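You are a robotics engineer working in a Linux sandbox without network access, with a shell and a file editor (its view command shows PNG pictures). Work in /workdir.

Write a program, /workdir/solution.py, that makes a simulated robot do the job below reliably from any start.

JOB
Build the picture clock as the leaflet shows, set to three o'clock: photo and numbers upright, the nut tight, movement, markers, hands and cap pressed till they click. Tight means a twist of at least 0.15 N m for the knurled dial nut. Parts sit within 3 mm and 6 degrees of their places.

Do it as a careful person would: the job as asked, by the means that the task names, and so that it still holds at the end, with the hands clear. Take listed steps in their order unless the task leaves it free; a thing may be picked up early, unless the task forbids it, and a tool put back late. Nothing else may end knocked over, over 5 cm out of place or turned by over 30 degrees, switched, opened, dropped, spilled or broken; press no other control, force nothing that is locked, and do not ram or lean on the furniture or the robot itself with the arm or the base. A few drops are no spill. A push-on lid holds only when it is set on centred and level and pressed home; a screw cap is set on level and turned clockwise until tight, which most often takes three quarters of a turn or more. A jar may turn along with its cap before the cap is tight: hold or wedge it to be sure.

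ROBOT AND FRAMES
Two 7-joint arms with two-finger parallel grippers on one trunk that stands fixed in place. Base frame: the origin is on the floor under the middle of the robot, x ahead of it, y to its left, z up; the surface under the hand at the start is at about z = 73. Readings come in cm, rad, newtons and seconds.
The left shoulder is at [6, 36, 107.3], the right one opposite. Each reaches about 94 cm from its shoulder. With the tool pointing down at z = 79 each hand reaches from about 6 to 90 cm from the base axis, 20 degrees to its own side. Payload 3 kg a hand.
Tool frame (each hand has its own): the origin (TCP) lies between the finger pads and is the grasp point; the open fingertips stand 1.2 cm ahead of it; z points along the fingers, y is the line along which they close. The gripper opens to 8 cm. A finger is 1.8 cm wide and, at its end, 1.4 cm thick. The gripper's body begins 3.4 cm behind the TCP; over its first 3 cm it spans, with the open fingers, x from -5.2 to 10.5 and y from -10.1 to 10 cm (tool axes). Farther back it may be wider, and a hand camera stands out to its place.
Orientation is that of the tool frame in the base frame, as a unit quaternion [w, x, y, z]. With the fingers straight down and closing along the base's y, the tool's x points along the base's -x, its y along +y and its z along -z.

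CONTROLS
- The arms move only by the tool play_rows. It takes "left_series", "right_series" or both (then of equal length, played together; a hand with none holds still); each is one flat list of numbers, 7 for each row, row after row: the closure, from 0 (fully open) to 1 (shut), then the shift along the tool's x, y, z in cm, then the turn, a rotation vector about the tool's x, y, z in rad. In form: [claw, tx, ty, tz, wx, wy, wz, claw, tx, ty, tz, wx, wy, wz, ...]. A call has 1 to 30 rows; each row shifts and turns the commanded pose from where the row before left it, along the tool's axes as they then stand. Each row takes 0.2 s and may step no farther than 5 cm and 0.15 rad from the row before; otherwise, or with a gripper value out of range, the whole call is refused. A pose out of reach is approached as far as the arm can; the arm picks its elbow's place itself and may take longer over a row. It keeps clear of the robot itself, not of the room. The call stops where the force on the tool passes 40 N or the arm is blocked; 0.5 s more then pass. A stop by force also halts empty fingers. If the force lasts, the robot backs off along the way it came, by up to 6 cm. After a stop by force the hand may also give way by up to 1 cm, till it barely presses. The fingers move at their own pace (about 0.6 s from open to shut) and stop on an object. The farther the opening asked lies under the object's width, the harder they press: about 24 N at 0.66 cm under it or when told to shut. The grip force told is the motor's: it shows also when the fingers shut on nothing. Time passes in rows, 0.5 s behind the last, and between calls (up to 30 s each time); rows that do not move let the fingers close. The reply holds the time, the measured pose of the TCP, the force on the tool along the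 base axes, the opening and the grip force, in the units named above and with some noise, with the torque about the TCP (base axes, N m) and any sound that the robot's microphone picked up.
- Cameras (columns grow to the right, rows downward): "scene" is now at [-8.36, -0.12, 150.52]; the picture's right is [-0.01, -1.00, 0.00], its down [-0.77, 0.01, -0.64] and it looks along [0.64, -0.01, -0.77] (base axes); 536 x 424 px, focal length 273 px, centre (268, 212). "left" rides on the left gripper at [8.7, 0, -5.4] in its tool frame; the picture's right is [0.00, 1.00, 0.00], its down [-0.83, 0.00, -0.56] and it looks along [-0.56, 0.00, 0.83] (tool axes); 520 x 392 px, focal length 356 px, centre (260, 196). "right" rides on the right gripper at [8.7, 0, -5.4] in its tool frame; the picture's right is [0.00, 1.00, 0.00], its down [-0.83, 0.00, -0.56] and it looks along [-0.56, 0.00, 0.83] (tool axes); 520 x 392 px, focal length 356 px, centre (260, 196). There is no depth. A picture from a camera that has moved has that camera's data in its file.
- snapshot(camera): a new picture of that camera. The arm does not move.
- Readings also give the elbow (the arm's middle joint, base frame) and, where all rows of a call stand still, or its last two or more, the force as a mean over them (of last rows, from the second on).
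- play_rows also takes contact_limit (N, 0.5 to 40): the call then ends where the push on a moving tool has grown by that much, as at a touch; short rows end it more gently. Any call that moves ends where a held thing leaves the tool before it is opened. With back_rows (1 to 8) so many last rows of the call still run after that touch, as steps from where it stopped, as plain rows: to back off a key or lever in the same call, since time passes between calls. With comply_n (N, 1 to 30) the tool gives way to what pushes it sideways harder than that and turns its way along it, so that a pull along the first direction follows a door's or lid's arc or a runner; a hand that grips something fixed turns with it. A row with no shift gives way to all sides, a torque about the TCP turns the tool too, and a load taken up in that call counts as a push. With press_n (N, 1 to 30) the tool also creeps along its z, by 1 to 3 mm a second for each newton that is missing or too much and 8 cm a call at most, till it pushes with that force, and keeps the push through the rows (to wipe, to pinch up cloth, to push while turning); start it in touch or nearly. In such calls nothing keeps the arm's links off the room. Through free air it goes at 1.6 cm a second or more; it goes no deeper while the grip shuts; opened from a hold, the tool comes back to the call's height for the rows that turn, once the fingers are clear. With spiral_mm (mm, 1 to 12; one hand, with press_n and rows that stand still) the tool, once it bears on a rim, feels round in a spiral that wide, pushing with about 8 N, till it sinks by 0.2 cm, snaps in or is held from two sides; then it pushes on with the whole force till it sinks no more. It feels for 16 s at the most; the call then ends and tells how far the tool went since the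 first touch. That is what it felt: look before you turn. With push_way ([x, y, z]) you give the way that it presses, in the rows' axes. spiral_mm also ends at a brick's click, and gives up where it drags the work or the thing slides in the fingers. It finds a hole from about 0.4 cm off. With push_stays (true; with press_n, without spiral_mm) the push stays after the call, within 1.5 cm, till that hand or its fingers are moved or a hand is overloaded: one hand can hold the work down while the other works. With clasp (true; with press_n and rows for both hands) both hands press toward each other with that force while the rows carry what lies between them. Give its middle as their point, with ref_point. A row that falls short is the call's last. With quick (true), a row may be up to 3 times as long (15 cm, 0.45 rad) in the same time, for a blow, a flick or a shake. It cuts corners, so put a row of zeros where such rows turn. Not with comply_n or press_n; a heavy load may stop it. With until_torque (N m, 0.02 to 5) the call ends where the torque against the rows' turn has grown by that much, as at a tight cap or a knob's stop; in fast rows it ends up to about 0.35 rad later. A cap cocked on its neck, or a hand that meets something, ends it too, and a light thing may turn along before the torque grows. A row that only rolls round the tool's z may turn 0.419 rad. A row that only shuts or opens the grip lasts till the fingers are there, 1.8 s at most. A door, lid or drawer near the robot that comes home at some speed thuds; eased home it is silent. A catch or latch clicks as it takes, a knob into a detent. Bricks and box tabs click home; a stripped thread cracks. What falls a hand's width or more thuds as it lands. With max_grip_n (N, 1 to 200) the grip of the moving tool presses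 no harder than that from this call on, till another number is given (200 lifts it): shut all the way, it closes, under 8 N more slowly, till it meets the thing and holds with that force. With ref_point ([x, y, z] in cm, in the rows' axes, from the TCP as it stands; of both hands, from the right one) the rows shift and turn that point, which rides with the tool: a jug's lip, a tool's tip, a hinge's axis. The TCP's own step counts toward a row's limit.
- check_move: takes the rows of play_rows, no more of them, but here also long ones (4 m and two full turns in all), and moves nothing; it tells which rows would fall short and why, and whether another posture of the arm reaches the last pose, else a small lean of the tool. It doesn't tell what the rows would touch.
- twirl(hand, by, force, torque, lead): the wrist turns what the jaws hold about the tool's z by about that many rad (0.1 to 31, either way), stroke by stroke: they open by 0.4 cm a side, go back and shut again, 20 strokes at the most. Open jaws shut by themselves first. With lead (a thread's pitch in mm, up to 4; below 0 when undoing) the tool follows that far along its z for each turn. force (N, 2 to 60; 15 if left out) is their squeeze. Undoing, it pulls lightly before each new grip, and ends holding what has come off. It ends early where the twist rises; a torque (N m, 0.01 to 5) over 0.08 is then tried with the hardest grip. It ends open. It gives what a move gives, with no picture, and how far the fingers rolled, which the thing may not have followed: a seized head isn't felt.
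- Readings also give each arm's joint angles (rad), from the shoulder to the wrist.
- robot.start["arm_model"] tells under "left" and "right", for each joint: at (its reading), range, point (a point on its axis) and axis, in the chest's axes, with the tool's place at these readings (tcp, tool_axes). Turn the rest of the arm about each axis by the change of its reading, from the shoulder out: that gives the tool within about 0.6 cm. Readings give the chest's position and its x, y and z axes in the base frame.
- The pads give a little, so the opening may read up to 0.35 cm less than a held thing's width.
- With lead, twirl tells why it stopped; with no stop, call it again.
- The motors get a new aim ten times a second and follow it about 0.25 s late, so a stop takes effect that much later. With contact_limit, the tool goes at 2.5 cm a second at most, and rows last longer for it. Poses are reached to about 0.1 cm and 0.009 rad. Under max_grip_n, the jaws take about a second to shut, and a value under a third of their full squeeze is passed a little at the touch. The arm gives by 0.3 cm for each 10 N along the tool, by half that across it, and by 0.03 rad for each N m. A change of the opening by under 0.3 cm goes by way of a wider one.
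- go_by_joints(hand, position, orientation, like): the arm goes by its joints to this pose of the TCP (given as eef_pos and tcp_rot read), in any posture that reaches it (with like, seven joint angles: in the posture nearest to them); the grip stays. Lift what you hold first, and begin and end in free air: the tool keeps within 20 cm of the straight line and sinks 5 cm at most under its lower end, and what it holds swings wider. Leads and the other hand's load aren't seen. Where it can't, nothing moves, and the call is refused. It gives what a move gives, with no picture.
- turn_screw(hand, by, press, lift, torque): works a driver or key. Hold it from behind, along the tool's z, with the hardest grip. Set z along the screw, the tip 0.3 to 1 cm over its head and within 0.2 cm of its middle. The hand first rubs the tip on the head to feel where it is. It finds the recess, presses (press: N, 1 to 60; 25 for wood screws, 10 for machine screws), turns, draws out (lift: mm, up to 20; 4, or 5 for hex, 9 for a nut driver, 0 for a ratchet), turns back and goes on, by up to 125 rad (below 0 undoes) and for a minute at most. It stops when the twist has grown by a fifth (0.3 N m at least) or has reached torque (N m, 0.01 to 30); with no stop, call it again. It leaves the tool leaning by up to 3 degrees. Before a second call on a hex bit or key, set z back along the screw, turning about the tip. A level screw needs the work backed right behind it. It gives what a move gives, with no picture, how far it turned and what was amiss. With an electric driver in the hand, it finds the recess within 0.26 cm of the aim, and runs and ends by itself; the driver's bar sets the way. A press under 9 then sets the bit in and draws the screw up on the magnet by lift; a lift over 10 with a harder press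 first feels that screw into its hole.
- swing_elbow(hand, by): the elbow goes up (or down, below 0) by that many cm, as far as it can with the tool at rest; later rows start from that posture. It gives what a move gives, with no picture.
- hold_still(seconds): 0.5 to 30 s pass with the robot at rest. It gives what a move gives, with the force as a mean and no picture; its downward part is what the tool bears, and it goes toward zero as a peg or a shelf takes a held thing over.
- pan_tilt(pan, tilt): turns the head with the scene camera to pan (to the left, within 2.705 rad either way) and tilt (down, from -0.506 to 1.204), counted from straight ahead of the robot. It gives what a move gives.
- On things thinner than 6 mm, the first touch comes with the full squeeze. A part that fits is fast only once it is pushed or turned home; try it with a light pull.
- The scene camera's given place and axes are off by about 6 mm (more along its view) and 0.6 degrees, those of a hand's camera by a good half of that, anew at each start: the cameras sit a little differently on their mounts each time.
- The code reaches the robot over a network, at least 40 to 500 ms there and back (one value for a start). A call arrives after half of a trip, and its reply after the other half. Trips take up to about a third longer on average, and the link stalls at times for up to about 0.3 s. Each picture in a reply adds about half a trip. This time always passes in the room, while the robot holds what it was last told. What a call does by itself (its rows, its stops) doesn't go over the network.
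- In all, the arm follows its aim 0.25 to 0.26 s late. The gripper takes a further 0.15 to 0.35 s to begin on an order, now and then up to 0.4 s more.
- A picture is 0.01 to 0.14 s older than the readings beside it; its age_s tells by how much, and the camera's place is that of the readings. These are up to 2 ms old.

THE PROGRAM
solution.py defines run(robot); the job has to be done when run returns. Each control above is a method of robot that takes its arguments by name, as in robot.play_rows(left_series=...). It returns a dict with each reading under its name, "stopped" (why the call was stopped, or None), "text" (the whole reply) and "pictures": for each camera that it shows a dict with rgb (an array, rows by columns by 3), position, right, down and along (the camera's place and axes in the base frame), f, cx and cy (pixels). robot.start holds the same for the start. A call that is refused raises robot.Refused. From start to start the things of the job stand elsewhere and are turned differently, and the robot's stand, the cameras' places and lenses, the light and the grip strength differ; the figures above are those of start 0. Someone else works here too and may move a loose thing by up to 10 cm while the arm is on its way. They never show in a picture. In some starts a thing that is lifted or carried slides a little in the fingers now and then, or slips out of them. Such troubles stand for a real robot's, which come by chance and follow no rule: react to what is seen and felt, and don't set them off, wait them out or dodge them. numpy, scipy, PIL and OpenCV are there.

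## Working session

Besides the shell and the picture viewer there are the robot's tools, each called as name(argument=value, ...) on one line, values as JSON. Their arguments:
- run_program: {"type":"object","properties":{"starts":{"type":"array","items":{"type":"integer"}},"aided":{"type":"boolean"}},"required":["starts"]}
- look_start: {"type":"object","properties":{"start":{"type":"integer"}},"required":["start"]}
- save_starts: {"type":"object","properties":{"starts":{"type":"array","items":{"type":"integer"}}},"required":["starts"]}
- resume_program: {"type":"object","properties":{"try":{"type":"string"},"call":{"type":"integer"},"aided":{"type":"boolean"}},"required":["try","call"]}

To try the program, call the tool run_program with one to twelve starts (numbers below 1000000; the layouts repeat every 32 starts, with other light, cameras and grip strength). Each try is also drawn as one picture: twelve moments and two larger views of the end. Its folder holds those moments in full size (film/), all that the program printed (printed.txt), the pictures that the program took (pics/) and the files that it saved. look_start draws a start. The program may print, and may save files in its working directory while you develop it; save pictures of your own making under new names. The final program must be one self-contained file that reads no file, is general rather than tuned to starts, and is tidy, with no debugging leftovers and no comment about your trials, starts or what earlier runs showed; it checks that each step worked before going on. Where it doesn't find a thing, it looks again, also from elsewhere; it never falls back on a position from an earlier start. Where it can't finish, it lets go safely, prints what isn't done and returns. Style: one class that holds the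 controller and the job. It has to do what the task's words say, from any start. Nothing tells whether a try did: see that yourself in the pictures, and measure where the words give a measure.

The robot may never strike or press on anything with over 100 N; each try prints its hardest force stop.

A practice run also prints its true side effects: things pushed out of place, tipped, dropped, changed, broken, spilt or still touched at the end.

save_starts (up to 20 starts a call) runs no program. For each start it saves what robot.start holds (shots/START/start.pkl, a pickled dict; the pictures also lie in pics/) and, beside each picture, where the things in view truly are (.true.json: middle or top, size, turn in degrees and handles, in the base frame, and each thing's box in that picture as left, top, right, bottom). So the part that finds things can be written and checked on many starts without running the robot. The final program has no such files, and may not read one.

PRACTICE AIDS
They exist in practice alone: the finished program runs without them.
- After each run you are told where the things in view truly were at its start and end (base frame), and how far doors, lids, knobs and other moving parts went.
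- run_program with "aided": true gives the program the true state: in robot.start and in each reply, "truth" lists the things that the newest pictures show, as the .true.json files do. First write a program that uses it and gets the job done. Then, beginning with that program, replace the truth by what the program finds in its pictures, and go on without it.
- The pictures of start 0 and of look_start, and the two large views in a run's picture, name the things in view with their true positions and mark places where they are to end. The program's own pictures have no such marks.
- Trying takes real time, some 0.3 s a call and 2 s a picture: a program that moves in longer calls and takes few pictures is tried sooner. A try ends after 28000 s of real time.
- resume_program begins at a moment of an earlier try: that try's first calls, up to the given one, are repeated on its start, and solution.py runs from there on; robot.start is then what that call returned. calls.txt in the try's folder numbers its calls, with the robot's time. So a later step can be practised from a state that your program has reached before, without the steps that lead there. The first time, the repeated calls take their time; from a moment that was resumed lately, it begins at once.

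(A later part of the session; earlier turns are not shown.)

```bash
cd /workdir; cat dev/d_reach.py; cat dev/z_debug.py
```

```text
# ---------------------------------------------------------------- room for the hand and reach of the arm

SIDES = {"left": 1, "right": -1}
UPPER_ARM, FOREARM = 32.65, 39.25
PARKED = {hand: tool_pose((40, 37 * side, 108), 0) for hand, side in SIDES.items()}
READY = {hand: tool_pose((62, 16 * side, 102), -0.3 * side) for hand, side in SIDES.items()}


def lattice(xs, ys, zs, spacing):
    """Points on the sides and on the leading face of a box in the tool's frame."""
    points = np.array(list(product(*(np.linspace(*ends, 2 + int(np.ptp(ends) / spacing)) for ends in (xs, ys, zs)))))
    return points[(points == points.max(0)).any(1) | (points == points.min(0))[:, :2].any(1)]


FINGER = np.vstack([lattice((-0.9, 0.9), (0, 1.4), (-0.7, 1.2), 0.65),
                    [(x, y, z) for x in (-1.1, 0, 1.1) for y, z in ((2.1, -1.6), (2.8, -2.6))]])
BODY = np.vstack([lattice((-2.1, 2.1), (-10.2, 10.2), (-4.6, -3.4), 1.3), lattice((-2.2, 2.2), (-10.2, 10.2), (-13, -6), 2.3),
                  lattice((-5.2, -2), (-1.6, 1.6), (-8.5, -4.5), 1.3), lattice((3, 10.5), (-1.5, 1.5), (-8.3, -5.3), 1.4),
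                  *[np.c_[ring(4.6, count=14), np.full(14, z)] for z in (-11, -14, -17, -20, -23, -27)]])
SIGHT = np.linspace((1.7, 0, -1.5), (8.6, 0, -7.5), 9)
WRIST = np.vstack([np.c_[ring(7 * np.cos(a), count=14), np.full(14, -7 * np.sin(a))] for a in (0, 0.6, 1.1, 1.4)])


def widened(heights):
    """The heights as the fingers and the hand's body must respect them, each with four growing margins."""
    def grown(margins):
        return np.dstack([cv2.dilate(heights, disc(beside)) + TABLE + over for beside, over in margins])

    return Bag(fingers=grown(((0.2, 0.08), (0.2, 0.08), (0.4, 0.08), (0.8, 0.08))),
               body=grown(((0.4, 0.2), (0.8, 0.35), (1.4, 0.5), (2.6, 0.8))))


def posture(hand, tools):
    """For each tool pose: the wrist's place and bend, the arm's spare reach, the yaw, and the last joint's turn off its middle."""
    shoulder, along = np.array([6, 36 * SIDES[hand], 107.3]), tools[:, :3, 2]
    flange = tools[:, :3, 3] - 20.7 * along
    outward = unit((flange - shoulder) * (1, 1, 0))
    wrist = flange - 8.8 * unit(outward - along * (outward * along).sum(1, keepdims=True))
    span = np.linalg.norm(wrist - shoulder, axis=1)
    forearm_dip = (np.arccos(np.clip((FOREARM ** 2 + span ** 2 - UPPER_ARM ** 2) / (2 * FOREARM * span), -1, 1))
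                   - np.arcsin((wrist - shoulder)[:, 2] / span) + 0.21)
    middle = np.arctan2(outward[:, 1], outward[:, 0]) - SIDES[hand] * np.pi / 4
    twist = wrap(np.arctan2(-tools[:, 0, 1], tools[:, 1, 1]) - middle)
    return Bag(wrist=wrist, bend=np.arccos(np.clip((outward * along).sum(1), -1, 1)) - forearm_dip,
               slack=UPPER_ARM + FOREARM - span, yaw=middle + twist, twist=twist)


def intrusion(heights, tools, points, origins=None):
    """For each tool pose and margin, how far the points lie under the heights."""
    world = (points @ tools[:, :3, :3].transpose(0, 2, 1) if origins is None else points) \
        + (tools[:, :3, 3] if origins is None else origins)[:, None]
    return (heights[map_cells(world)] - np.float32(world[..., 2:])).max(1)


def finger_points(opening):
    return np.vstack([(FINGER + (0, opening / 2, 0)) * (1, side, 1) for side in (1, -1)])


def effort(hand, tools, opening, room, lenient=False):
    """How awkward each tool pose is for the hand: 0 with room and reach to spare, infinite where it can't be."""
    tools = np.reshape(tools, (-1, 4, 4))
    arm, across = posture(hand, tools), -SIDES[hand] * tools[:, 1, 3]
    slack, twist = arm.slack, np.abs(arm.twist)
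    cost = ramp(-slack, -4, -0.7) + 0.6 * ramp(twist, 1.2, 2.55) + ramp(across, 6, 24)
    cost += 4 * ramp(-slack, -0.7, 0.3) + 2 * ramp(twist, 2.55, 2.8) + 3 * ramp(-arm.bend, 0.3, 0.6)
    cost[(slack < 0.7 - 0.7 * lenient) | (slack > 46 + 3 * lenient) | (twist > 2.55 + 0.25 * lenient) | (across > 24 + lenient)] = np.inf
    possible = np.flatnonzero(np.isfinite(cost))
    for chunk in (possible[k:k + 300] for k in range(0, len(possible), 300)):
        for depth in (intrusion(room.fingers, tools[chunk], finger_points(opening)),
                      np.maximum(intrusion(room.body, tools[chunk], BODY),
                                 intrusion(room.body, tools[chunk], WRIST, arm.wrist[chunk]))):
            cost[chunk] += np.array([np.inf, 3 if lenient else np.inf, 1.2, 0.35, 0])[(depth <= 0).sum(1)]
    return cost


def path(hand, start, end, step=4.0, turn=0.14):
    """Tool poses from start (left out) to end, turning the way that the last joint allows."""
    ends = np.array([start, end])
    first, last = (np.r_[tool[:3, 3], yaw, turn_between(np.eye(4), inverse(tool_pose((0, 0, 0), yaw)) @ tool)]
                   for tool, yaw in zip(ends, posture(hand, ends).yaw))
    way = last - first
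    count = int(max(np.linalg.norm(way[:3]) / step, (abs(way[3]) + np.linalg.norm(way[4:])) / turn)) + 1
    return [tool_pose(x[:3], x[3]) @ rigid(turn=x[4:]) for x in np.linspace(first, last, count + 1)[1:]]


def sweep(hand, start, goals, step=4.0, turn=0.14):
    poses = [start]
    for goal in goals:
        poses += path(hand, poses[-1], goal, step, turn)
    return poses


def raised(tool, by):
    return shifted(tool, by * UP)


def route(hand, start, end, load, room):
    """Waypoints from start to end: up as far as the fingers and their load need, across and down."""
    def drawn_in(tool, by, height):
        inward = np.r_[(42, 8 * SIDES[hand]) - tool[:2, 3], 0]
        return shifted(tool, inward * min(1, by / (np.linalg.norm(inward) + 1e-6)) + max(0, height - tool[2, 3]) * UP)

    def waypoints(first, last, height):
        return [drawn_in(start, 0, height), drawn_in(start, first, height), drawn_in(end, last, height), drawn_in(end, 0, height)]

    options = []
    for first, last in ((0, 0), (10, 0), (0, 10), (10, 10), (22, 22)):
        tools = np.array(sweep(hand, start, waypoints(first, last, 0), 1.5))
        arm = posture(hand, tools)
        depth = np.max([intrusion(room.body, tools, load), intrusion(room.body, tools, BODY),
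                        intrusion(room.body, tools, WRIST, arm.wrist)], 0)[:, 1:] + 1.0
        for margin, risk in enumerate((8, 3, 0)):
            height = np.max((tools[:, 2, 3] + depth[:, margin])[depth[:, margin] > 0], initial=TABLE)
            cost = risk + max(0, height - 82) + 0.3 * (first + last) + 20 * max(0, 0.5 - arm.slack.min())
            options.append((cost, first, last, height))
    _, first, last, height = min(options)
    if height > 112:
        raise RuntimeError("there is no clear way for the hand")
    return waypoints(first, last, height) + [end]


# ---------------------------------------------------------------- the leaflet's steps and how to hold the parts

def handling(width, band, low, entry, force):
    """How to hold and fit a part: its width between the fingers, the heights on it that they may pinch, the
    least height of the fingertips over its foot, how high over its seat it can first touch, and the push."""
    return Bag(width=width, band=band, low=low, entry=entry, force=force)


HANDLING = {
    "movement": handling(1.2, (2.2, 3.8), 2.0, 3.1, 20), "photo": handling(3.36, (0.45, 1.4), 0.57, 4.5, 10),
    "nut": handling(2.6, (0, 0.76), 0.2, 3.1, 5), "tile": handling(2.6, (0.8, 1.7), 1.08, 0.8, 12),
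    "stud": handling(1.6, (0.8, 1.6), 1.08, 0.8, 12), "hour": handling(1.8, (0, 0.8), 0.2, 2.2, 12),
    "minute": handling(1.8, (0, 0.8), 0.2, 1.3, 12), "cap": handling(1.62, (0, 0.8), 0.18, 0.5, 12),
    "candle": handling(2.2, (6.0, 7.8), 5.8, 0, 0),
}
BLADES = {"hour": (1, 0, 0), "minute": (0, 1, 0)}
UPRIGHTING = [(0, 0), (0.15, 1.5), (0.55, 3.5), (0.95, 4), (1.3, 4.5), (QUARTER, 5), (1.75, 5.5), (1.85, 6.5), (1.95, 8)]  # (tilt when put down, cost)


def leaflet_steps(case):
    def step(name, kind, seat, number=None):
        return Bag(name=name, kind=kind, seat=rigid(seat), number=number, surveys=0, done=False)

    holes = sorted(STUD_HOLES, key=lambda hole: carry(case, (*hole, 0))[1])
    return [step("movement", "movement", (0, 0, 0.5)), step("photo", "photo", (0, 0, 2.3), 0), step("nut", "nut", (0, 0, 3.7)),
            *[step(f"tile {number}", "tile", (*hole, CASE_TOP - PIN), number) for number, hole in TILE_HOLES.items()],
            *[step(f"stud {k + 1}", "stud", (*hole, CASE_TOP - PIN)) for k, hole in enumerate(holes)],
            step("hour hand", "hour", (0, 0, 4.6)), step("minute hand", "minute", (0, 0, 5.5)), step("cap", "cap", (0, 0, 6.3))]


def upright(part):
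    return lean(part.pose) < 0.2


def lowest(points, pose):
    return carry(pose, points)[:, 2].min()


def slides(tool, yaw, line):
    """Level shifts of the tool that keep enough of the line between its pads, as (tool pose, cost); the best first."""
    found = []
    for slide in np.linspace(-1.6, 1.6, 17):
        slid = shifted(tool, slide * np.array([np.cos(yaw), np.sin(yaw), 0]))
        x, _, z = ((line - slid[:3, 3]) @ slid[:3, :3]).T
        pinched = (np.abs(x) < 0.75) & (z < 1.2)
        length = pinched.mean() * np.linalg.norm(line[-1] - line[0])
        if length > 0.28:
            found.append((slid, 4 * max(0, 0.55 - length) + 0.8 * abs(x[pinched].mean()) + 2 * max(0, z[pinched].mean() - 0.9)))
    return sorted(found, key=lambda grasp: grasp[1])


def grasps(part, manner):
    """Ways to pinch the part, as a list of groups of (tool pose, cost); those of a group differ only by a shift.

    A part that stands upright, or has a wide foot, is taken by its top; another one wherever it lies free.
    A rough pinch comes from any side, so that the part may turn as the fingers close. One that is
    set aside has the part by one finger, which sweeps it along the table toward the other.
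    """
    how, axis, corners = HANDLING[part.kind], part.pose[:3, 2], SHAPES[part.kind].corners
    floor, tilted = lowest(corners, part.pose), abs(axis[2]) < 0.95 and not manner.rough
    by_its_top = not manner.aside and (upright(part) or part.kind in SPINNING and axis[2] > -0.4 and not manner.rough)
    frame = part.pose if by_its_top else yawed((0, 0, floor), np.arctan2(axis[1], axis[0]) if tilted else heading(part.pose))
    pose = inverse(frame) @ part.pose
    line = carry(pose, np.outer(np.linspace(*how.band, 17), UP))
    count = 4 if part.kind == "tile" and not manner.rough else 48 if manner.lenient else 24
    pitches = (0, -0.2, 0.2, -0.35, 0.35, -0.5, 0.5, 0.6, -0.65, -0.8) if upright(part) or manner.aside else \
        np.arange(-1.5, 1.55, 0.1) if by_its_top else np.arange(-0.88, 0.6, 0.08)
    groups = []
    for yaw, pitch in product(turns(2 if tilted and not by_its_top else count), pitches):
        tool, limit = tool_pose(line[8], yaw, pitch), how.low if by_its_top else 0.15
        cost = (2.5 if by_its_top or manner.rough else 0.5) * abs(pitch) + 6 * abs((frame @ tool)[2, 1])
        if manner.rough:
            across = carry(inverse(tool) @ pose, corners)[:, 1]
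            spare = manner.opening - np.ptp(across)
            tool = tool @ rigid((0, (across.min() + across.max() + manner.aside * (spare - 0.5)) / 2, 0))
            cost += abs(np.sin(2 * yaw)) if spare > 0.3 else np.inf
        if part.kind in BLADES:
            toward_camera = tool_pose((0, 0, 0), yaw)[:3, 0] @ pose[:3, :3] @ BLADES[part.kind]
            cost += 0.8 * (1 - toward_camera) if abs(toward_camera) > 0.6 else 3
            cost += 0 if by_its_top or manner.rough or abs(toward_camera) > 0.95 else np.inf
            limit += 0.1 * (abs(toward_camera) <= 0.6)
        if cost < np.inf and (frame @ tool)[2, 2] < -0.6:
            tool = raised(tool, max(limit - lowest(FINGER, tool), -0.3))
            groups.append([(frame @ slid, cost + more) for slid, more in slides(tool, yaw, line)
                           if lowest(finger_points(manner.opening), frame @ slid) > floor + 0.12][:6])
    return [group for group in groups if group]


def touches(part):
    """Ways to set the tip of one open finger on the part's top or on its blade, grouped like grasps."""
    points = [np.r_[hub_of(part)[:2], carry(part.pose, SHAPES[part.kind].corners)[:, 2].max()]]
    if part.kind in BLADES:
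        blade = np.array(BLADES[part.kind])
        points.append(carry(part.pose, ((SHAPES[part.kind].corners @ blade).max() - 0.8) * blade + 0.15 * UP))
    groups = []
    for point, yaw, pitch, side in product(points, turns(48), (-0.2, -0.5, -0.65, -0.8), (1, -1)):
        tool = tool_pose(point, yaw, pitch) @ rigid(turn=(0.02 * side, 0, 0)) @ rigid((0.9, -4.7 * side, -1.2))
        groups.append([(tool, abs(pitch))])
    return groups


def pickups(part, hand, room, manner, failures=()):
    """The grasps that the hand can reach, as (the tool's pose in the part's frame, cost); the best first.

    A grasp costs more if the camera can't see the part from it or if one like it has failed. After two, it is left out.
    """
    def distrust(tool):
        alike = sum(gap(old, tool) < 2 and np.linalg.norm(turn_between(old, tool)) < 0.5 for old in failures)
        return (0, 3, np.inf)[min(alike, 2)] + 3 * (intrusion(room.fingers, tool[None], SIGHT)[0, 0] > 0)

    groups = touches(part) if manner.drags else grasps(part, manner)
    costs = iter(effort(hand, [tool for group in groups for tool, _ in group], manner.opening, room, manner.lenient))
    best = [min(((tool, cost + next(costs)) for tool, cost in group), key=lambda grasp: grasp[1]) for group in groups]
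    holds = [(inverse(part.pose) @ tool, cost + distrust(tool)) for tool, cost in best]
    return sorted((hold for hold in holds if hold[1] < np.inf), key=lambda hold: hold[1])


def manner_of(opening, lenient=True, rough=False, aside=0, drags=False):
    """A way to go about a part: the fingers' opening, whether the hand may come very near other things, and the kind of hold."""
    return Bag(opening=opening, lenient=lenient, rough=rough, aside=aside, drags=drags)


def manners(part):
    """Ways to go about picking the part up, from the safest to the last resort."""
    width = HANDLING[part.kind].width
    ways = [manner_of(width + 1.2, False), manner_of(width + 0.5, False), manner_of(width + 0.35)]
    if part.kind == "tile" or part.kind in (*ROUND, *BLADES) and not upright(part):
        ways += [manner_of(width + more, rough=True) for more in (1.4, 1.0, 0.6)]
    if part.kind not in ("movement", "photo", "candle"):
        ways += [manner_of(opening, lenient, True, aside) for lenient in (False, True) for opening in (4.5, 6, 8) for aside in (1, -1)]
    return ways


def access(part, heights, failures):
    """The cost of the safest way to pinch the part among these heights; infinite if there is none."""
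    room = widened(heights)
    for rank, manner in enumerate(manner for manner in manners(part) if not manner.aside):
        costs = [cost for hand in SIDES for _, cost in pickups(part, hand, room, manner, failures)]
        if costs:
            return 2 * rank + min(costs)
    return np.inf


def layings(part, hold, spots, yaw, rough):
    """Poses to put the held part down in, as (pose, cost): upright, or else nearer to it, or at least in the open."""
    now, closing = lean(part.pose), (part.pose @ hold)[:3, 1]
    tilts = [(now, 0 if upright(part) else 12 + 12 * part.layings)]
    if not rough:
        tilts = [(0, 0)] if upright(part) else tilts + [(tilt, cost) for tilt, cost in UPRIGHTING if tilt < now - 0.3]
    for (tilt, cost), axis in product(tilts, (closing, -closing) if now > 3 else [unit(np.cross(part.pose[:3, 2], UP))]):
        turned = rigid(turn=(now - tilt) * axis) @ part.pose
        if (turned @ hold)[2, 2] < -0.55:
            turned = raised(turned, TABLE - min(lowest(SHAPES[part.kind].corners, turned), lowest(FINGER, turned @ hold) - 0.12))
            fall = lowest(SHAPES[part.kind].corners, turned) - TABLE
            for turn in turns(12):
                pose = yawed((0, 0, 0), turn) @ turned
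                astray = 0 if part.kind in ROUND else 0.2 * abs(wrap(heading(pose) - yaw))
                for place, crowding in spots:
                    yield shifted(pose, np.r_[place - pose[:2, 3], 0]), cost + crowding + astray + (10 if tilt < 0.2 else 1) * fall


def cheapest_moves(hand, options, release, room, lenient=False):
    """Of the options (hold, end pose of the part, cost), those whose end the hand can reach, with their whole cost."""
    costs = effort(hand, [end @ hold for hold, end, _ in options], release, room, lenient) + [cost for _, _, cost in options]
    return [Bag(hand=hand, hold=options[k][0], end=options[k][1], cost=costs[k]) for k in np.argsort(costs)[:12] if costs[k] < np.inf]


def open_spots(heights, count=3):
    """Places on the table where both hands have the most room to put a part down, as (place, cost)."""
    cost = (ramp(-distance_to(heights > 0), -8, -2.5) * 3 + ramp(-distance_to(heights > 3), -13, -5)
            + np.linalg.norm((PLACES - (44, 0)) / (14, 22), axis=-1) ** 2 + 9 * (PLACES[..., 0] < 36))
    spots = []
    for _ in range(count):
        cell = np.unravel_index(cost.argmin(), CELLS)
        spots.append((map_place(cell), 0.5 * cost[cell]))
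        cost[away_from(map_place(cell)) < 7] = np.inf
    return spots


def viewing_pose(point, yaw, pitch, distance):
    """The tool pose whose camera looks at the point from that far."""
    camera = tool_pose((0, 0, 0), yaw, pitch) @ MOUNT
    return tool_pose(point - distance * camera[:3, 2] - camera[:3, 3], yaw, pitch)


# ================= development wrapper =================
import pickle, time, os, traceback, copy
cv2.setNumThreads(1)
np.set_printoptions(precision=2, suppress=True, linewidth=200, legacy='1.25')
LOG = open('log.txt', 'w'); CTX = open('ctx.pkl', 'wb'); T0 = time.time(); TRUTH = open('truth.pkl', 'wb')
class Proxy:
    def __init__(s, robot): s.r = robot; s.start = robot.start; s.Refused = robot.Refused; s.n = 0; s.t = 0; s.truth = None; s.last = robot.start
    def __getattr__(s, name):
        def call(**k):
            try: rep = getattr(s.r, name)(**k)
            except s.Refused as e: log('  REFUSED', name, str(e)[:200]); raise
            s.n += 1; s.t = rep.get('t', s.t); s.truth = rep.get('truth') or s.truth
            if rep.get('truth'): pickle.dump((s.n, rep['truth']), TRUTH); TRUTH.flush()
            opts = {a: b for a, b in k.items() if 'series' not in a and a not in ('push_way', 'hand', 'position', 'orientation', 'like')}
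            if name == 'check_move':
                if 'every row' not in rep['text']: log('  check_move', rep['text'][:200])
            elif name != 'snapshot':
                h = B.hand or 'right'; heard = re.findall(r'heard[^\n]*', rep['text'])
                if opts or rep['stopped'] or heard or VERBOSE:
                    log('   ', name, opts, 'pos', rep[h + '_eef_pos'], 'F', rep[h + '_contact_force'], 'w', rep[h + '_width'], (rep['stopped'] or '')[:110], *heard)
                if name == 'twirl': log('     ', rep[h + '_joint angles'], [l for l in rep['text'].split('\n') if 'roll' in l][:1])
            return rep
        return call
VERBOSE = False; INJECT = False
def log(*a): print(f'{R.n:4d} {R.t:6.0f}', *a, file=LOG, flush=True)
def pp(p): return f'[{p[0,3]:.2f} {p[1,3]:.2f} {p[2,3]:.2f} h{np.degrees(heading(p)):.1f} l{np.degrees(lean(p)):.1f}]'
def tp(p): return f'[{p[0,3]:.2f} {p[1,3]:.2f} {p[2,3]:.2f} y{np.degrees(np.arctan2(-p[0,1],p[1,1])):.0f} p{np.degrees(np.arcsin(p[2,0])):.0f}]'
def dp(a, b): return f'd{b[:3,3]-a[:3,3]} r{np.degrees(turn_between(a,b))}'
def pt(p): return f'{p.kind}{"" if p.number is None else p.number}{pp(p.pose)} m{p.merit:.2f}'
def true_near(at):
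    ts = [t for t in R.truth or [] if 'case' not in t['name'] and 'rack' not in t['name']]
    if not ts: return ''
    t = min(ts, key=lambda t: np.linalg.norm(np.array(t['centre']) - at)); return f"TRUE {t['name']} {t['centre']} y{t.get('yaw')} t{t.get('tilt')}"
def state(s): return {k: v for k, v in vars(s).items() if k not in ('robot', 'reading', 'walls', 'obstacles', 'stage', 'offsets')}
class Debug(ClockBuilder):
    stage = ''
    def look(s):
        v = super().look()
        pickle.dump(dict(n=R.n, stage=s.stage, hand=v.hand, width=v.width, told=v.told, tool=v.tool, f=v.f, state=state(s)), CTX); CTX.flush(); return v
    def survey(s):
        s.stage = 'survey'; log('SURVEY'); t = time.process_time(); super().survey()
        log('  case', pp(s.case), 'rack', pp(s.rack), 'cpu', round(time.process_time() - t))
        for p in s.loose: log('   ', pt(p))
        pickle.dump((np.float16(s.walls), np.float16(s.obstacles)), open(f'maps{R.n}.pkl', 'wb'))
    def search(s, place, kind):
        s.stage = 'search'; old = list(s.loose); log('  search', place); super().search(place, kind)
        log('    new', [pt(p) for p in s.loose if not any(p is o for o in old)], 'gone', [pt(o) for o in old if not any(p is o for p in s.loose)])
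    def attempt(s, step):
        log('STEP', step.name, f'real {time.time()-T0:.0f} cpu {time.process_time():.0f}'); pickle.dump(state(s), open(f'st/{R.n}.pkl', 'wb'))
        return super().attempt(step)
    def choose(s, step):
        p, m = super().choose(step); log('  choose', pt(p), m.hand, 'ROOM' * (p.kind != step.kind), 'DRAG' * m.drags, 'OFF' * abs(m.aside), 'final' if m.final else 'ROUGH' if m.rough else 'aside', f'cost {m.cost:.1f} open {m.opening:.1f}', tp(p.pose @ m.hold), '->', tp(m.end @ m.hold)); return p, m
    def make_sure(s, part):
        s.stage = 'sure'; a = pt(part); super().make_sure(part); log('  sure', a, '->', pt(part), true_near(hub_of(part)))
    def inspect(s, part, move):
        s.stage = 'inspect'; a = part.pose; ok = None
        try: ok = super().inspect(part, move); return ok
        finally: log('  inspect', ok, pt(part), dp(a, part.pose), true_near(hub_of(part)))
    def pick(s, part, move):
        s.stage = 'pick'; g = part.pose @ move.hold; r = super().pick(part, move); log('  picked w', r, s.width(), 'bend', posture(s.hand, s.tool()[None]).bend, s.reading[s.hand + '_joint angles']); return r
    def fit_boards(s, *a):
        r = super().fit_boards(*a); log('  calib', *[f'{h} {dp(np.eye(4), c.fault)}' for h, c in s.cameras.items()], pp(r[0]), pp(r[1])); return r
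    def check_hold(s, view):
        a = s.held.pose; r = super().check_hold(view); m = SHAPES[s.held.part.kind]; p = view.tool @ s.held.pose
        log('  hold', dp(a, s.held.pose), f'agr {agreement([view], m, view.tool @ a):.2f}->{agreement([view], m, p):.2f}', 'mid', carry(p, m.middle), pp(p), true_near(carry(p, m.middle))); return r
    def check_case(s, view, *a):
        b = s.case
        try: return super().check_case(view, *a)
        finally: log('  case', pp(s.case), dp(b, s.case)[:22], f"agr {agreement([view], SHAPES['case face'], s.case, s.built()):.2f}")
    def unwind(s):
        a = s.reading[s.hand + '_joint angles']; n = R.n; super().unwind()
        if R.n != n: log('  unwind', a, '->', s.reading[s.hand + '_joint angles'])
    def swing(s, goal):
        a = s.reading[s.hand + '_joint angles']; super().swing(goal)
        if abs(a[2]) > 1.2: log('  swing', s.hand, a, '->', s.reading[s.hand + '_joint angles'])
    tries = {}
    def holding_at(s, pose):
        if INJECT and s.stage == 'insert' and s.held.part.kind in BLADES and s.tries[s.held.part.kind] < 2: pose = pose @ yawed((0, 0, 0), 0.25 if s.held.part.kind == 'hour' else -0.3)
        return super().holding_at(pose)
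    def find_boards(s, v):
        super().find_boards(v)
        if INJECT: s.steps = [t for t in s.steps if t.kind not in MARKERS]
    def kinds_left(s): return super().kinds_left() + ['tile', 'stud'] * INJECT
    def withdraw(s):
        try:
            s.stage = 'final'; s.look_at(carry(s.case, (7, 7, 5)), distance=13)
        except Exception as e: log('final look', e)
        return super().withdraw()
    def insert(s, *a): s.stage = 'insert'; s.tries[a[0].kind] = s.tries.get(a[0].kind, 0) + 1; return super().insert(*a)
    def lay(s, end): s.stage = 'lay'; log('  lay', pp(end)); return super().lay(end)
    def push_home(s, step):
        ok = super().push_home(step); log('  home', ok, pp(inverse(s.case) @ s.tool() @ s.held.pose), 'seat', pp(step.seat)); return ok
    def verify(s, step):
        s.stage = 'verify'; return super().verify(step)
    def free_hand(s): s.stage = 'free'; log('FREE'); return super().free_hand()
_print = print
def print(*a, **k):
    if not k: _print(f'{R.n:4d} {R.t:6.0f} !!', *a, file=LOG, flush=True)
    if 'Setback' not in str(a[0]): _print(*a, **k)
RESUME = None
def run(robot):
    global R, B
    os.makedirs('st', exist_ok=True); R = Proxy(robot); B = Debug(R)
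    try:
        if RESUME:
            d, n = RESUME; d = '/workdir/runs/' + d; R.n = n; vars(B).update(pickle.load(open(f'{d}/st/{n}.pkl', 'rb')))
            f = max((int(f[4:-4]) for f in os.listdir(d) if f.startswith('maps') and int(f[4:-4]) <= n))
            B.walls, B.obstacles = map(np.float32, pickle.load(open(f'{d}/maps{f}.pkl', 'rb')))
            pickle.dump((np.float16(B.walls), np.float16(B.obstacles)), open(f'maps{n}.pkl', 'wb'))
            if 'left_eef_pos' not in B.reading: B.reading = R.hold_still(seconds=0.5)
        B.build()
    except Exception:
        log(traceback.format_exc()); _print(traceback.format_exc()[-600:])
    import resource; log('END', resource.getrusage(0).ru_maxrss >> 10, 'MB', f'real {time.time()-T0:.0f} cpu {time.process_time():.0f}')
```

```bash
cd /workdir; sed -n 1,400p dev/e_job.py
```

```text
# ---------------------------------------------------------------- the robot at work

SURVEY = [(x, y, yaw, pitch) for x, yaw, pitch, ys in (
    (66, -1.5, 0, (-29,)), (48, -1.5, 0, (-29,)), (58, -0.7, -0.05, (-28, -18, -8, 2)),
    (58, 0.7, -0.05, (-2, -12, -22, -32)), (36, 0, -0.2, (-32, -21, -10, 1))) for y in ys]
NUT_TORQUE = 0.2
CANDLE_SHIFT, DRAG = 3.6, 8.0
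GIVE = 0.03  # cm that the arm gives for each newton


class ClockBuilder:
    """Moves the arms, keeps track of the parts and works through the leaflet's steps.

    A step that goes wrong raises RuntimeError; the hand is then freed and the step is tried afresh.
    """

    def __init__(self, robot):
        self.robot, self.reading = robot, robot.start
        self.closure = dict.fromkeys(SIDES, 0.0)
        self.hand = "right"
        self.cameras = {hand: Bag(fault=np.eye(4), wood=None) for hand in SIDES}
        self.case = self.rack = self.leaflet = self.walls = self.obstacles = self.held = None
        self.steps, self.fitted, self.loose = [], [], []
        self.leads, self.blind_spots, self.failures, self.candle_homes = [], [], [], []
        self.offsets = cycle([(0, 0, 0, 0), (-2, 5, 0, 0), (3, 2, 0, 0)])
        self.mapped = False
        self.clicks = 0

    # -------- arms

    def tool(self, hand=None):
        hand = hand or self.hand
        turn = Rotation.from_quat(np.roll(self.reading[f"{hand}_tcp_rot"], -1)).as_rotvec()
        return rigid(self.reading[f"{hand}_eef_pos"], turn)

    def width(self):
        return self.reading[f"{self.hand}_width"]

    def note(self, reply):
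        """Keeps a reply's readings and counts the clicks heard. True if nothing stopped the call."""
        self.reading = reply
        words = re.findall("[a-z]+", reply["text"])
        self.clicks += words.count("snap") - words.count("pop")
        return not reply["stopped"]

    def series(self, hand, poses):
        """The argument of play_rows that leads through the poses."""
        steps = [inverse(first) @ second for first, second in zip(poses, poses[1:])]
        rows = [(self.closure[hand], *step[:3, 3], *turn_between(np.eye(4), step)) for step in steps]
        return {f"{hand}_series": [float(value) for row in rows for value in row]}

    def play(self, poses, **options):
        """Plays the hand through the poses. True if it got to the last one."""
        for first in range(0, len(poses) - 1, 30):
            done = self.note(self.robot.play_rows(**self.series(self.hand, poses[first:first + 31]), **options))
            if self.held and self.width() < 0.3:
                self.leads += [self.tool()[:3, 3], poses[first][:3, 3]]
                self.held = None
                raise RuntimeError("the part slipped out of the fingers")
            if not done:
                return False
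        return True

    def move(self, goals, step=4.0, tolerance=1.0):
        """Moves through free air, coming to rest at each goal."""
        poses = [self.tool()]
        for goal in goals:
            if goal is goals[-1] or np.abs(goal - poses[-1]).max() > 0.01:
                poses += path(self.hand, poses[-1], goal, step) + [goal]
        if not self.play(poses):
            raise RuntimeError(f"the arm was stopped: {self.reading['stopped']}")
        if np.linalg.norm(self.tool()[:3, 3] - goals[-1][:3, 3]) > tolerance:
            raise RuntimeError("the arm fell short")

    def settle(self, goal):
        """Makes up for the arm's friction with a few small corrections."""
        for _ in range(3):
            if np.abs(goal - self.tool())[:3, 3].max() > 0.04 or np.linalg.norm(turn_between(self.tool(), goal)) > 0.005:
                self.move([goal], 1.5)

    def creep(self, goal, limit, step=0.25):
        """Goes slowly toward the goal. False if a touch of limit newtons came first."""
        return self.play(sweep(self.hand, self.tool(), [goal, goal], step), contact_limit=limit)

    def grip(self, width):
        self.closure[self.hand] = 1 - width / 8
        self.play([self.tool()] * 2)

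    def rise(self, by):
        self.move([raised(self.tool(), by)], 1.5, np.inf)

    def slack(self):
        """How far the held part can slide along the fingers before it leaves them."""
        return 1.2 - carry(self.held.pose, SHAPES[self.held.part.kind].corners)[:, 2].min()

    def unwind(self):
        """Rolls the hand back if it has turned so far that its pose no longer tells which way round it came."""
        twist = SIDES[self.hand] * (self.reading[f"{self.hand}_joint angles"][6] + np.pi / 4)
        if abs(twist - posture(self.hand, self.tool()[None]).twist[0]) > np.pi:
            self.play([self.tool() @ yawed((0, 0, 0), share * twist) for share in np.linspace(0, 0.4, 10)])

    def travel(self, goal, opening=None, tolerance=1.0):
        """Takes the hand and its load to the goal, over all that stands between."""
        self.unwind()
        load = finger_points(max(self.width(), opening or 0))
        if self.held:
            points = carry(self.held.pose, SHAPES[self.held.part.kind].points)
            load = np.vstack([load, points, points + self.slack() * UP])
        waypoints = route(self.hand, self.tool(), goal, load, self.room())
        if opening:
            self.closure[self.hand] = 1 - opening / 8
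        self.move(waypoints, 3.0 if self.held else 4.0, tolerance)

    def swing(self, goal):
        """Goes by the joints to a pose high over the table, which leaves the arm untwisted with its elbow up."""
        for _ in range(3):
            if self.tool()[2, 3] < 96:
                self.travel(READY[self.hand], tolerance=np.inf)
        if self.tool()[2, 3] < TABLE + 16:
            raise RuntimeError("the arm can't rise")
        outward = np.arctan2(36 - SIDES[self.hand] * goal[1, 3], goal[0, 3] - 6)
        orientation = np.roll(Rotation.from_matrix(goal[:3, :3]).as_quat(), 1)
        if not self.note(self.robot.go_by_joints(hand=self.hand, position=goal[:3, 3].tolist(), orientation=orientation.tolist(),
                                                 like=[float(outward), 0, 0, 2.3, 0, 1, 0])):
            raise RuntimeError(f"the arm was stopped: {self.reading['stopped']}")

    def untwist(self):
        """Gives the arm a good posture again if it is twisted or stretched."""
        joints = self.reading[f"{self.hand}_joint angles"]
        if joints[1] < 0 or abs(joints[2]) > 0.5 or joints[3] < 1.0:
            self.swing(READY[self.hand])

    def use(self, hand):
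        """Makes this the working hand; the other one goes out of its way."""
        for self.hand in SIDES:
            if self.hand != hand and gap(self.tool(), PARKED[self.hand]) > 2:
                self.swing(PARKED[self.hand])
        self.hand = hand
        if hand:
            self.untwist()

    def within_reach(self, hand, goals):
        self.use(hand)
        poses = sweep(hand, self.tool(), goals, 100, 1.0)
        return "every row is in reach" in self.robot.check_move(**self.series(hand, poses))["text"]

    # -------- what stands where

    def boards(self):
        """What parts can lie on."""
        photo = [(SHAPES["photo"], self.case @ step.seat) for step in self.fitted if step.kind == "photo"]
        return [(SHAPES["case"], self.case), (SHAPES["rack"], self.rack)] + photo

    def screens(self):
        """What parts can hide behind."""
        return self.boards() + [(SHAPES["leaflet"], self.leaflet)] + [solid_of(part) for part in self.loose if part.kind == "candle"]

    def built(self):
        return [(SHAPES[step.kind], self.case @ step.seat) for step in self.fitted]

    def solids(self, *without):
        return (self.boards()[:2] + self.built() + [(SHAPES["hanger"], self.case)]
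                + [solid_of(part) for part in self.loose if not any(part is other for other in without)])

    def heights(self, *without):
        return np.maximum(self.obstacles, relief(self.solids(*without)))

    def room(self):
        return widened(self.heights())

    def sockets(self):
        return np.vstack([carry(pose, np.c_[holes, np.zeros(len(holes))])[:, :2] for pose, holes in (
            (self.case, [*TILE_HOLES.values(), *STUD_HOLES]), (self.rack, RACK_ROUND_HOLES + RACK_SQUARE_HOLES))])

    def kinds_left(self):
        return list(dict.fromkeys(step.kind for step in self.steps[len(self.fitted):]))

    def forget(self, part):
        """Takes the part off the list. The map can't do without a candle, and has to be made anew."""
        self.loose = [other for other in self.loose if other is not part]
        self.mapped &= part.kind != "candle"

    # -------- looking

    def picture(self, hand):
        return dict(self.robot.snapshot(camera=hand)["pictures"][hand], tool=self.tool(hand))

    def look(self):
        return make_view(self.picture(self.hand), self.hand, self.width(), self.cameras[self.hand])

    def look_at(self, point, earlier=(), distance=27, pitches=(-0.4, -0.15, 0.15, 0.45)):
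        """A view of the point from the best place within reach, away from the earlier views' places."""
        tools = np.array([viewing_pose(point, yaw, pitch, distance) for yaw in turns(12) for pitch in pitches])
        eyes = (tools @ MOUNT)[:, :3, 3]
        cost = (np.tile([0, 0.2, 0.6, 1.2], 12) + 10 * (tools[:, 0, 3] > 78)
                + [5 * hidden(point[None], eye, self.screens())[0] for eye in eyes]
                + sum(3 * np.exp(-((eyes - view.eye) ** 2).sum(1) / 100) for view in earlier))
        room, options = self.room(), []
        for hand in SIDES:
            turn = np.abs(posture(hand, tools).yaw - posture(hand, self.tool(hand)[None]).yaw)
            total = cost + effort(hand, tools, 8, room) + 0.15 * turn + 0.5 * (hand != self.hand)
            options += [(total[k], hand, k) for k in np.flatnonzero(np.isfinite(total))]
        for _, hand, k in sorted(options)[:5]:
            if self.within_reach(hand, [tools[k]]):
                self.travel(tools[k], 8)
                return [self.look()]
        return []

    def scan(self):
        """Both hands take pictures of the table from well above it."""
        pictures = {hand: [] for hand in SIDES}
        self.closure = dict.fromkeys(SIDES, 0.0)
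        for x, y, yaw, pitch in np.add(SURVEY, next(self.offsets)):
            goals = {"left": tool_pose((0, 0, 0), yaw, pitch), "right": tool_pose((0, 0, 0), yaw or min(0, y / 64), pitch)}
            ways = {hand: sweep(hand, self.tool(hand), [shifted(goal, (x, y + 42 * (hand == "left"), 105) - (goal @ MOUNT)[:3, 3])], 4.5)
                    for hand, goal in goals.items()}
            rows, series = max(map(len, ways.values())) + 1, {}
            for hand, poses in ways.items():
                series.update(self.series(hand, poses + poses[-1:] * (rows - len(poses))))
            if not self.note(self.robot.play_rows(**series)):
                raise RuntimeError(f"the arms were stopped: {self.reading['stopped']}")
            for hand in SIDES:
                pictures[hand].append(self.picture(hand))
        for hand in SIDES:
            self.cameras[hand].wood = wood_hue(pictures[hand])
        return [make_view(picture, hand, 8, self.cameras[hand]) for hand in SIDES for picture in pictures[hand]]

    def fit_boards(self, views, case, rack, reaches):
        return calibrate(views, [(SHAPES["case face"], case), (SHAPES["rack"], rack)], self.cameras, reaches)

    def find_boards(self, views):
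        case = find_board(views, [*TILE_HOLES.values(), *STUD_HOLES], CASE_TOP, QUARTER)
        rack = find_board(views, RACK_ROUND_HOLES + RACK_SQUARE_HOLES, RACK_TOP, np.pi)
        case, rack = self.fit_boards(views, case, rack, (0.8, 0.6, 0.4, 0.25, 0.15, 0.1))
        if agreement(views, SHAPES["case face"], case) < 0.3:
            raise RuntimeError("the case was not found")
        self.case = upright_case(views, case)
        self.rack = max(rack, rack @ yawed((0, 0, 0), np.pi), key=lambda pose: agreement(views, SHAPES["rack"], pose))
        self.steps = leaflet_steps(self.case)

    def close_views(self, hand, point):
        """Views from all round the point, from as near as the hand works."""
        tools = np.array([tool_pose(point, yaw) for yaw in turns(16)])
        yaws = posture(hand, tools).yaw
        usable = [k for k in np.argsort(yaws) if effort(hand, tools[k], 8, self.room())[0] < 2]
        views = []
        for k in dict.fromkeys(part[0] for part in (usable, usable[len(usable) // 3:], usable[2 * len(usable) // 3:], usable[-1:]) if part):
            if self.within_reach(hand, [tools[k]]):
                self.travel(tools[k], 8)
                views.append(self.look())
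        return views

    def survey(self):
        """Maps the table: the case, the rack, what is in the way, and the loose parts."""
        if self.obstacles is not None:
            self.use(None)
        self.hand, self.mapped = "right", False
        for part in self.loose:
            part.inspected = False
        views = self.scan()
        if not self.fitted:
            self.find_boards(views)
        elif not self.case_at(seek_case(views, self.case, self.built())):
            raise RuntimeError("the case was not found")
        self.leaflet = find_leaflet(views, self.boards())
        self.walls = find_walls(views, self.boards(), self.leaflet)
        columns = find_columns(views, self.boards())
        candles = list(find_candles(views, find_obstacles(columns, self.boards(), [], self.walls), self.boards()))
        self.candle_homes = self.candle_homes or [candle.pose[:2, 3] for candle in candles]
        self.loose = [part for part in self.loose if part.kind != "candle"] + candles
        riddles = self.take_stock(views, relief(self.boards()[:1]) == 0 if self.obstacles is None else np.ones(CELLS, bool))
        self.obstacles = find_obstacles(columns, self.boards(), self.loose, self.walls)
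        unclear = sorted(riddles + [part for part in self.loose if doubtful(part)], key=lambda part: -part.merit)
        self.blind_spots = apart(map(hub_of, unclear), 6) + blind_spots(views, self.screens(), self.walls)
        if not self.fitted:
            views += self.close_views("left", self.rack[:3, 3] + (RACK_TOP + 4.5) * UP)
            views += self.close_views("right", self.case[:3, 3] + (CASE_TOP + 3.5) * UP)
            self.case, self.rack = self.fit_boards(views, self.case, self.rack, (0.25, 0.15, 0.1, 0.07))
        self.mapped = True

    def take_stock(self, views, wanted, leaners=()):
        """Brings the list of loose parts up to date for the wanted cells. Returns the fits that were too poor for it."""
        screens, wanted = self.screens(), wanted & (distance_to(self.walls > 0) > 0.6)
        for part in self.loose:
            shown = best_views(views, hub_of(part), screens, 4) if part.kind != "candle" else []
            if shown and wanted[map_cells(hub_of(part))] and (doubtful(part) or merit(shown, part.kind, part.pose, screens) < 0.3):
                self.forget(part)
        known = self.built()[2 * (len(self.fitted) > 1):] + [(SHAPES["hanger"], self.case)] + [solid_of(part) for part in self.loose]
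        parts, riddles = find_parts(views, self.kinds_left(), leaners, relief(self.boards()), screens, self.sockets(), wanted, known)
        self.loose += parts
        return riddles

    def search(self, place, kind):
        """Looks from two sides for parts around the place, and hardest for those of this kind."""
        point, views = np.r_[place[:2], TABLE + 0.8 + relief(self.boards())[map_cells(place)]], []
        for _ in range(2):
            views += self.look_at(point, views)
        if views:
            self.take_stock(views, away_from(place) < 16, [kind])

    def case_at(self, pose):
        if pose is not None:
            self.case = pose
        return pose is not None

    def check_case(self, view, things):
        """Follows the case; if it has been pushed away, looks for it from higher up. True if the view showed it."""
        def blockers(seen):
            return things + ([(SHAPES[self.held.part.kind], seen.tool @ self.held.pose)] if self.held else [])

        guesses = [(shifted(self.case, (x, y, 0)), 0.25) for x, y in [(0, 0), *ring(0.5, count=4)]]
        if self.case_at(follow_case([view], guesses, blockers(view))):
            return True
        self.rise(TABLE + 22 - self.tool()[2, 3])
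        view = self.look()
        if not self.case_at(seek_case([view], self.case, blockers(view)[len(things):])):
            self.mapped = False
            raise RuntimeError("the case is not where it was")
        return False

    def check_hold(self, view):
        """Measures how the part sits in the fingers, where it may have slid, swung or spun. True if that could be seen."""
        kind, start = self.held.part.kind, view.tool @ self.held.pose
        model, enough = SHAPES[kind], 0.58 if kind in BLADES else 0.35
        pinch = view.tool @ rigid(carry(self.held.pose, np.mean(HANDLING[kind].band) * UP))

        def fit(shifts, swings, spins, spread, doubt):
            starts = [pinch @ rigid((x, 0, z), (0, swing, 0)) @ inverse(pinch) @ start @ yawed((0, 0, 0), spin)
                      for (x, z), swing, spin in product(shifts, swings, spins)]
            fits = [refine([view], model, pose, spread, (0.3,) * (len(spins) > 1) + (0.15, 0.1, 0.05), frame=pinch) for pose in starts]
            return max(((agreement([view], model, pose) - doubt, pose) for pose in fits), key=lambda one: one[0])

        around, free = ((0, 0), (0, 0.35), (-0.35, 0), (0.35, 0)), (0.15, 0.08, 0.25, 0.08, 0.15, 0.15)
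        fits = [fit(((0, 0), (-0.2, 0), (0.2, 0)), [0], [0], (0.1, 0.03, 0.03, 0.005, 0.01, 0.04), 0),
                fit(around, [0], [0], (0.15, 0.08, 0.2, 0.06, 0.06, 0.12), 0.08), fit(around, (-0.3, 0.3), [0], free, 0.15)]
        spins = np.linspace(-0.7, 0.7, 15) if kind in SPINNING else [0]
        if kind in SPINNING:
            fits.append(fit([(0, 0)], [0], spins, (0.1, 0.03, 0.03, 0.005, 0.01, 0.1), 0.03))
        if max(score for score, _ in fits) < enough + 0.15:
            fits.append(fit(around[:2], (-0.6, -0.3, 0, 0.3, 0.6), spins, free, 0.1 if kind in BLADES else 0.2))
            fits.append(fit(around, (-1.5, -1.2, -0.9, -0.6, 0.6, 0.9, 1.2, 1.5), [0], free, 0.2))
            fits.append(fit([(0, z) for z in np.arange(0.3, self.slack() + 0.4, 0.4)], [0], [0], free, 0.15))
        log('  fits', *[f'{s:.2f} {dp(self.held.pose, inverse(view.tool) @ p)}' for s, p in fits[:2]], *[f'{s:.2f}' for s, p in fits[2:]])  #DBG
        score, pose = max(fits, key=lambda one: one[0])
        self.held.sure = score > enough
        if self.held.sure:
            self.held.pose = inverse(view.tool) @ pose
        return self.held.sure

    # -------- choosing a part and a way to move it

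    def candidates(self, step):
        """The loose parts that may be the step's part; the likeliest first."""
        def doubt(part):
            return (part.number != step.number) + 0.5 * (not upright(part)) + doubtful(part) - 0.2 * part.layings - part.merit

        return sorted((part for part in self.loose if part.kind == step.kind and part.number in (step.number, None)), key=doubt)

    def in_the_way(self, step):
        """The loose parts that lie on the case where the step's part is to go."""
        taken = distance_to(relief([(SHAPES[step.kind], self.case @ step.seat)]) > 0) < 1.0
        return [part for part in self.loose if (taken & (relief([solid_of(part)]) > 0)).any()]

    def moves(self, part, step):
        """Ways to bring the part to its seat, or else nearer to that by putting it down afresh; the best first."""
        heights, seat = self.heights(part), self.case @ step.seat
        room, spots = widened(heights), open_spots(heights)
        seats = [seat @ yawed((0, 0, 0), turn) for turn in turns(24 if part.kind in ROUND else 1)]
        seated = Bag(kind=step.kind, pose=seat)
        afresh = min((cost for hand in SIDES for _, cost in pickups(seated, hand, room, manners(seated)[0])), default=9)
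        for manner in manners(part):
            ready = part.kind == step.kind and part.number == step.number and upright(part) and not manner.rough
            release, moves = (manner.opening if manner.rough else HANDLING[part.kind].width) + 0.8, []
            for hand in SIDES:
                holds = pickups(part, hand, room, manner, self.failures)
                direct = [(hold, end, cost) for hold, cost in holds for end in seats
                          if ready and (part.kind not in BLADES or hold[:3, 0] @ BLADES[part.kind] > 0.45)]
                anew = [(hold, end, cost + more + afresh + 1.2 + 2 * part.layings * ready)
                         for hold, cost in holds[:8 if lean(part.pose) < 0.7 or manner.rough else None]
                         for end, more in layings(part, hold, spots, heading(seat), manner.rough)]
                for options, final in ((direct, True), (anew, False)):
                    moves += [Bag(final=final, **vars(move), **vars(manner)) for move in cheapest_moves(hand, options, release, room)]
            yield from sorted(moves, key=lambda move: move.cost)[:24:3]

    def shifts(self, part, manner, ends):
        """Moves that take the part to one of the ends, given as (pose, cost); the best first."""
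        room, moves = widened(self.heights(part)), []
        for hand in SIDES:
            options = [(hold, end, cost + more) for hold, cost in pickups(part, hand, room, manner, self.failures) for end, more in ends]
            moves += [Bag(final=False, **vars(move), **vars(manner))
                      for move in cheapest_moves(hand, options, manner.opening, room, manner.lenient)]
        return sorted(moves, key=lambda move: move.cost)

    def drags(self, part):
        """Moves that draw the part along the table with one finger, to where a hand can pinch it."""
        heights, ends = self.heights(part), []
        for x, y in ring(DRAG, count=12):
            way = [shifted(part.pose, (share * x, share * y, 0)) for share in (0.25, 0.5, 0.75, 1)]
```

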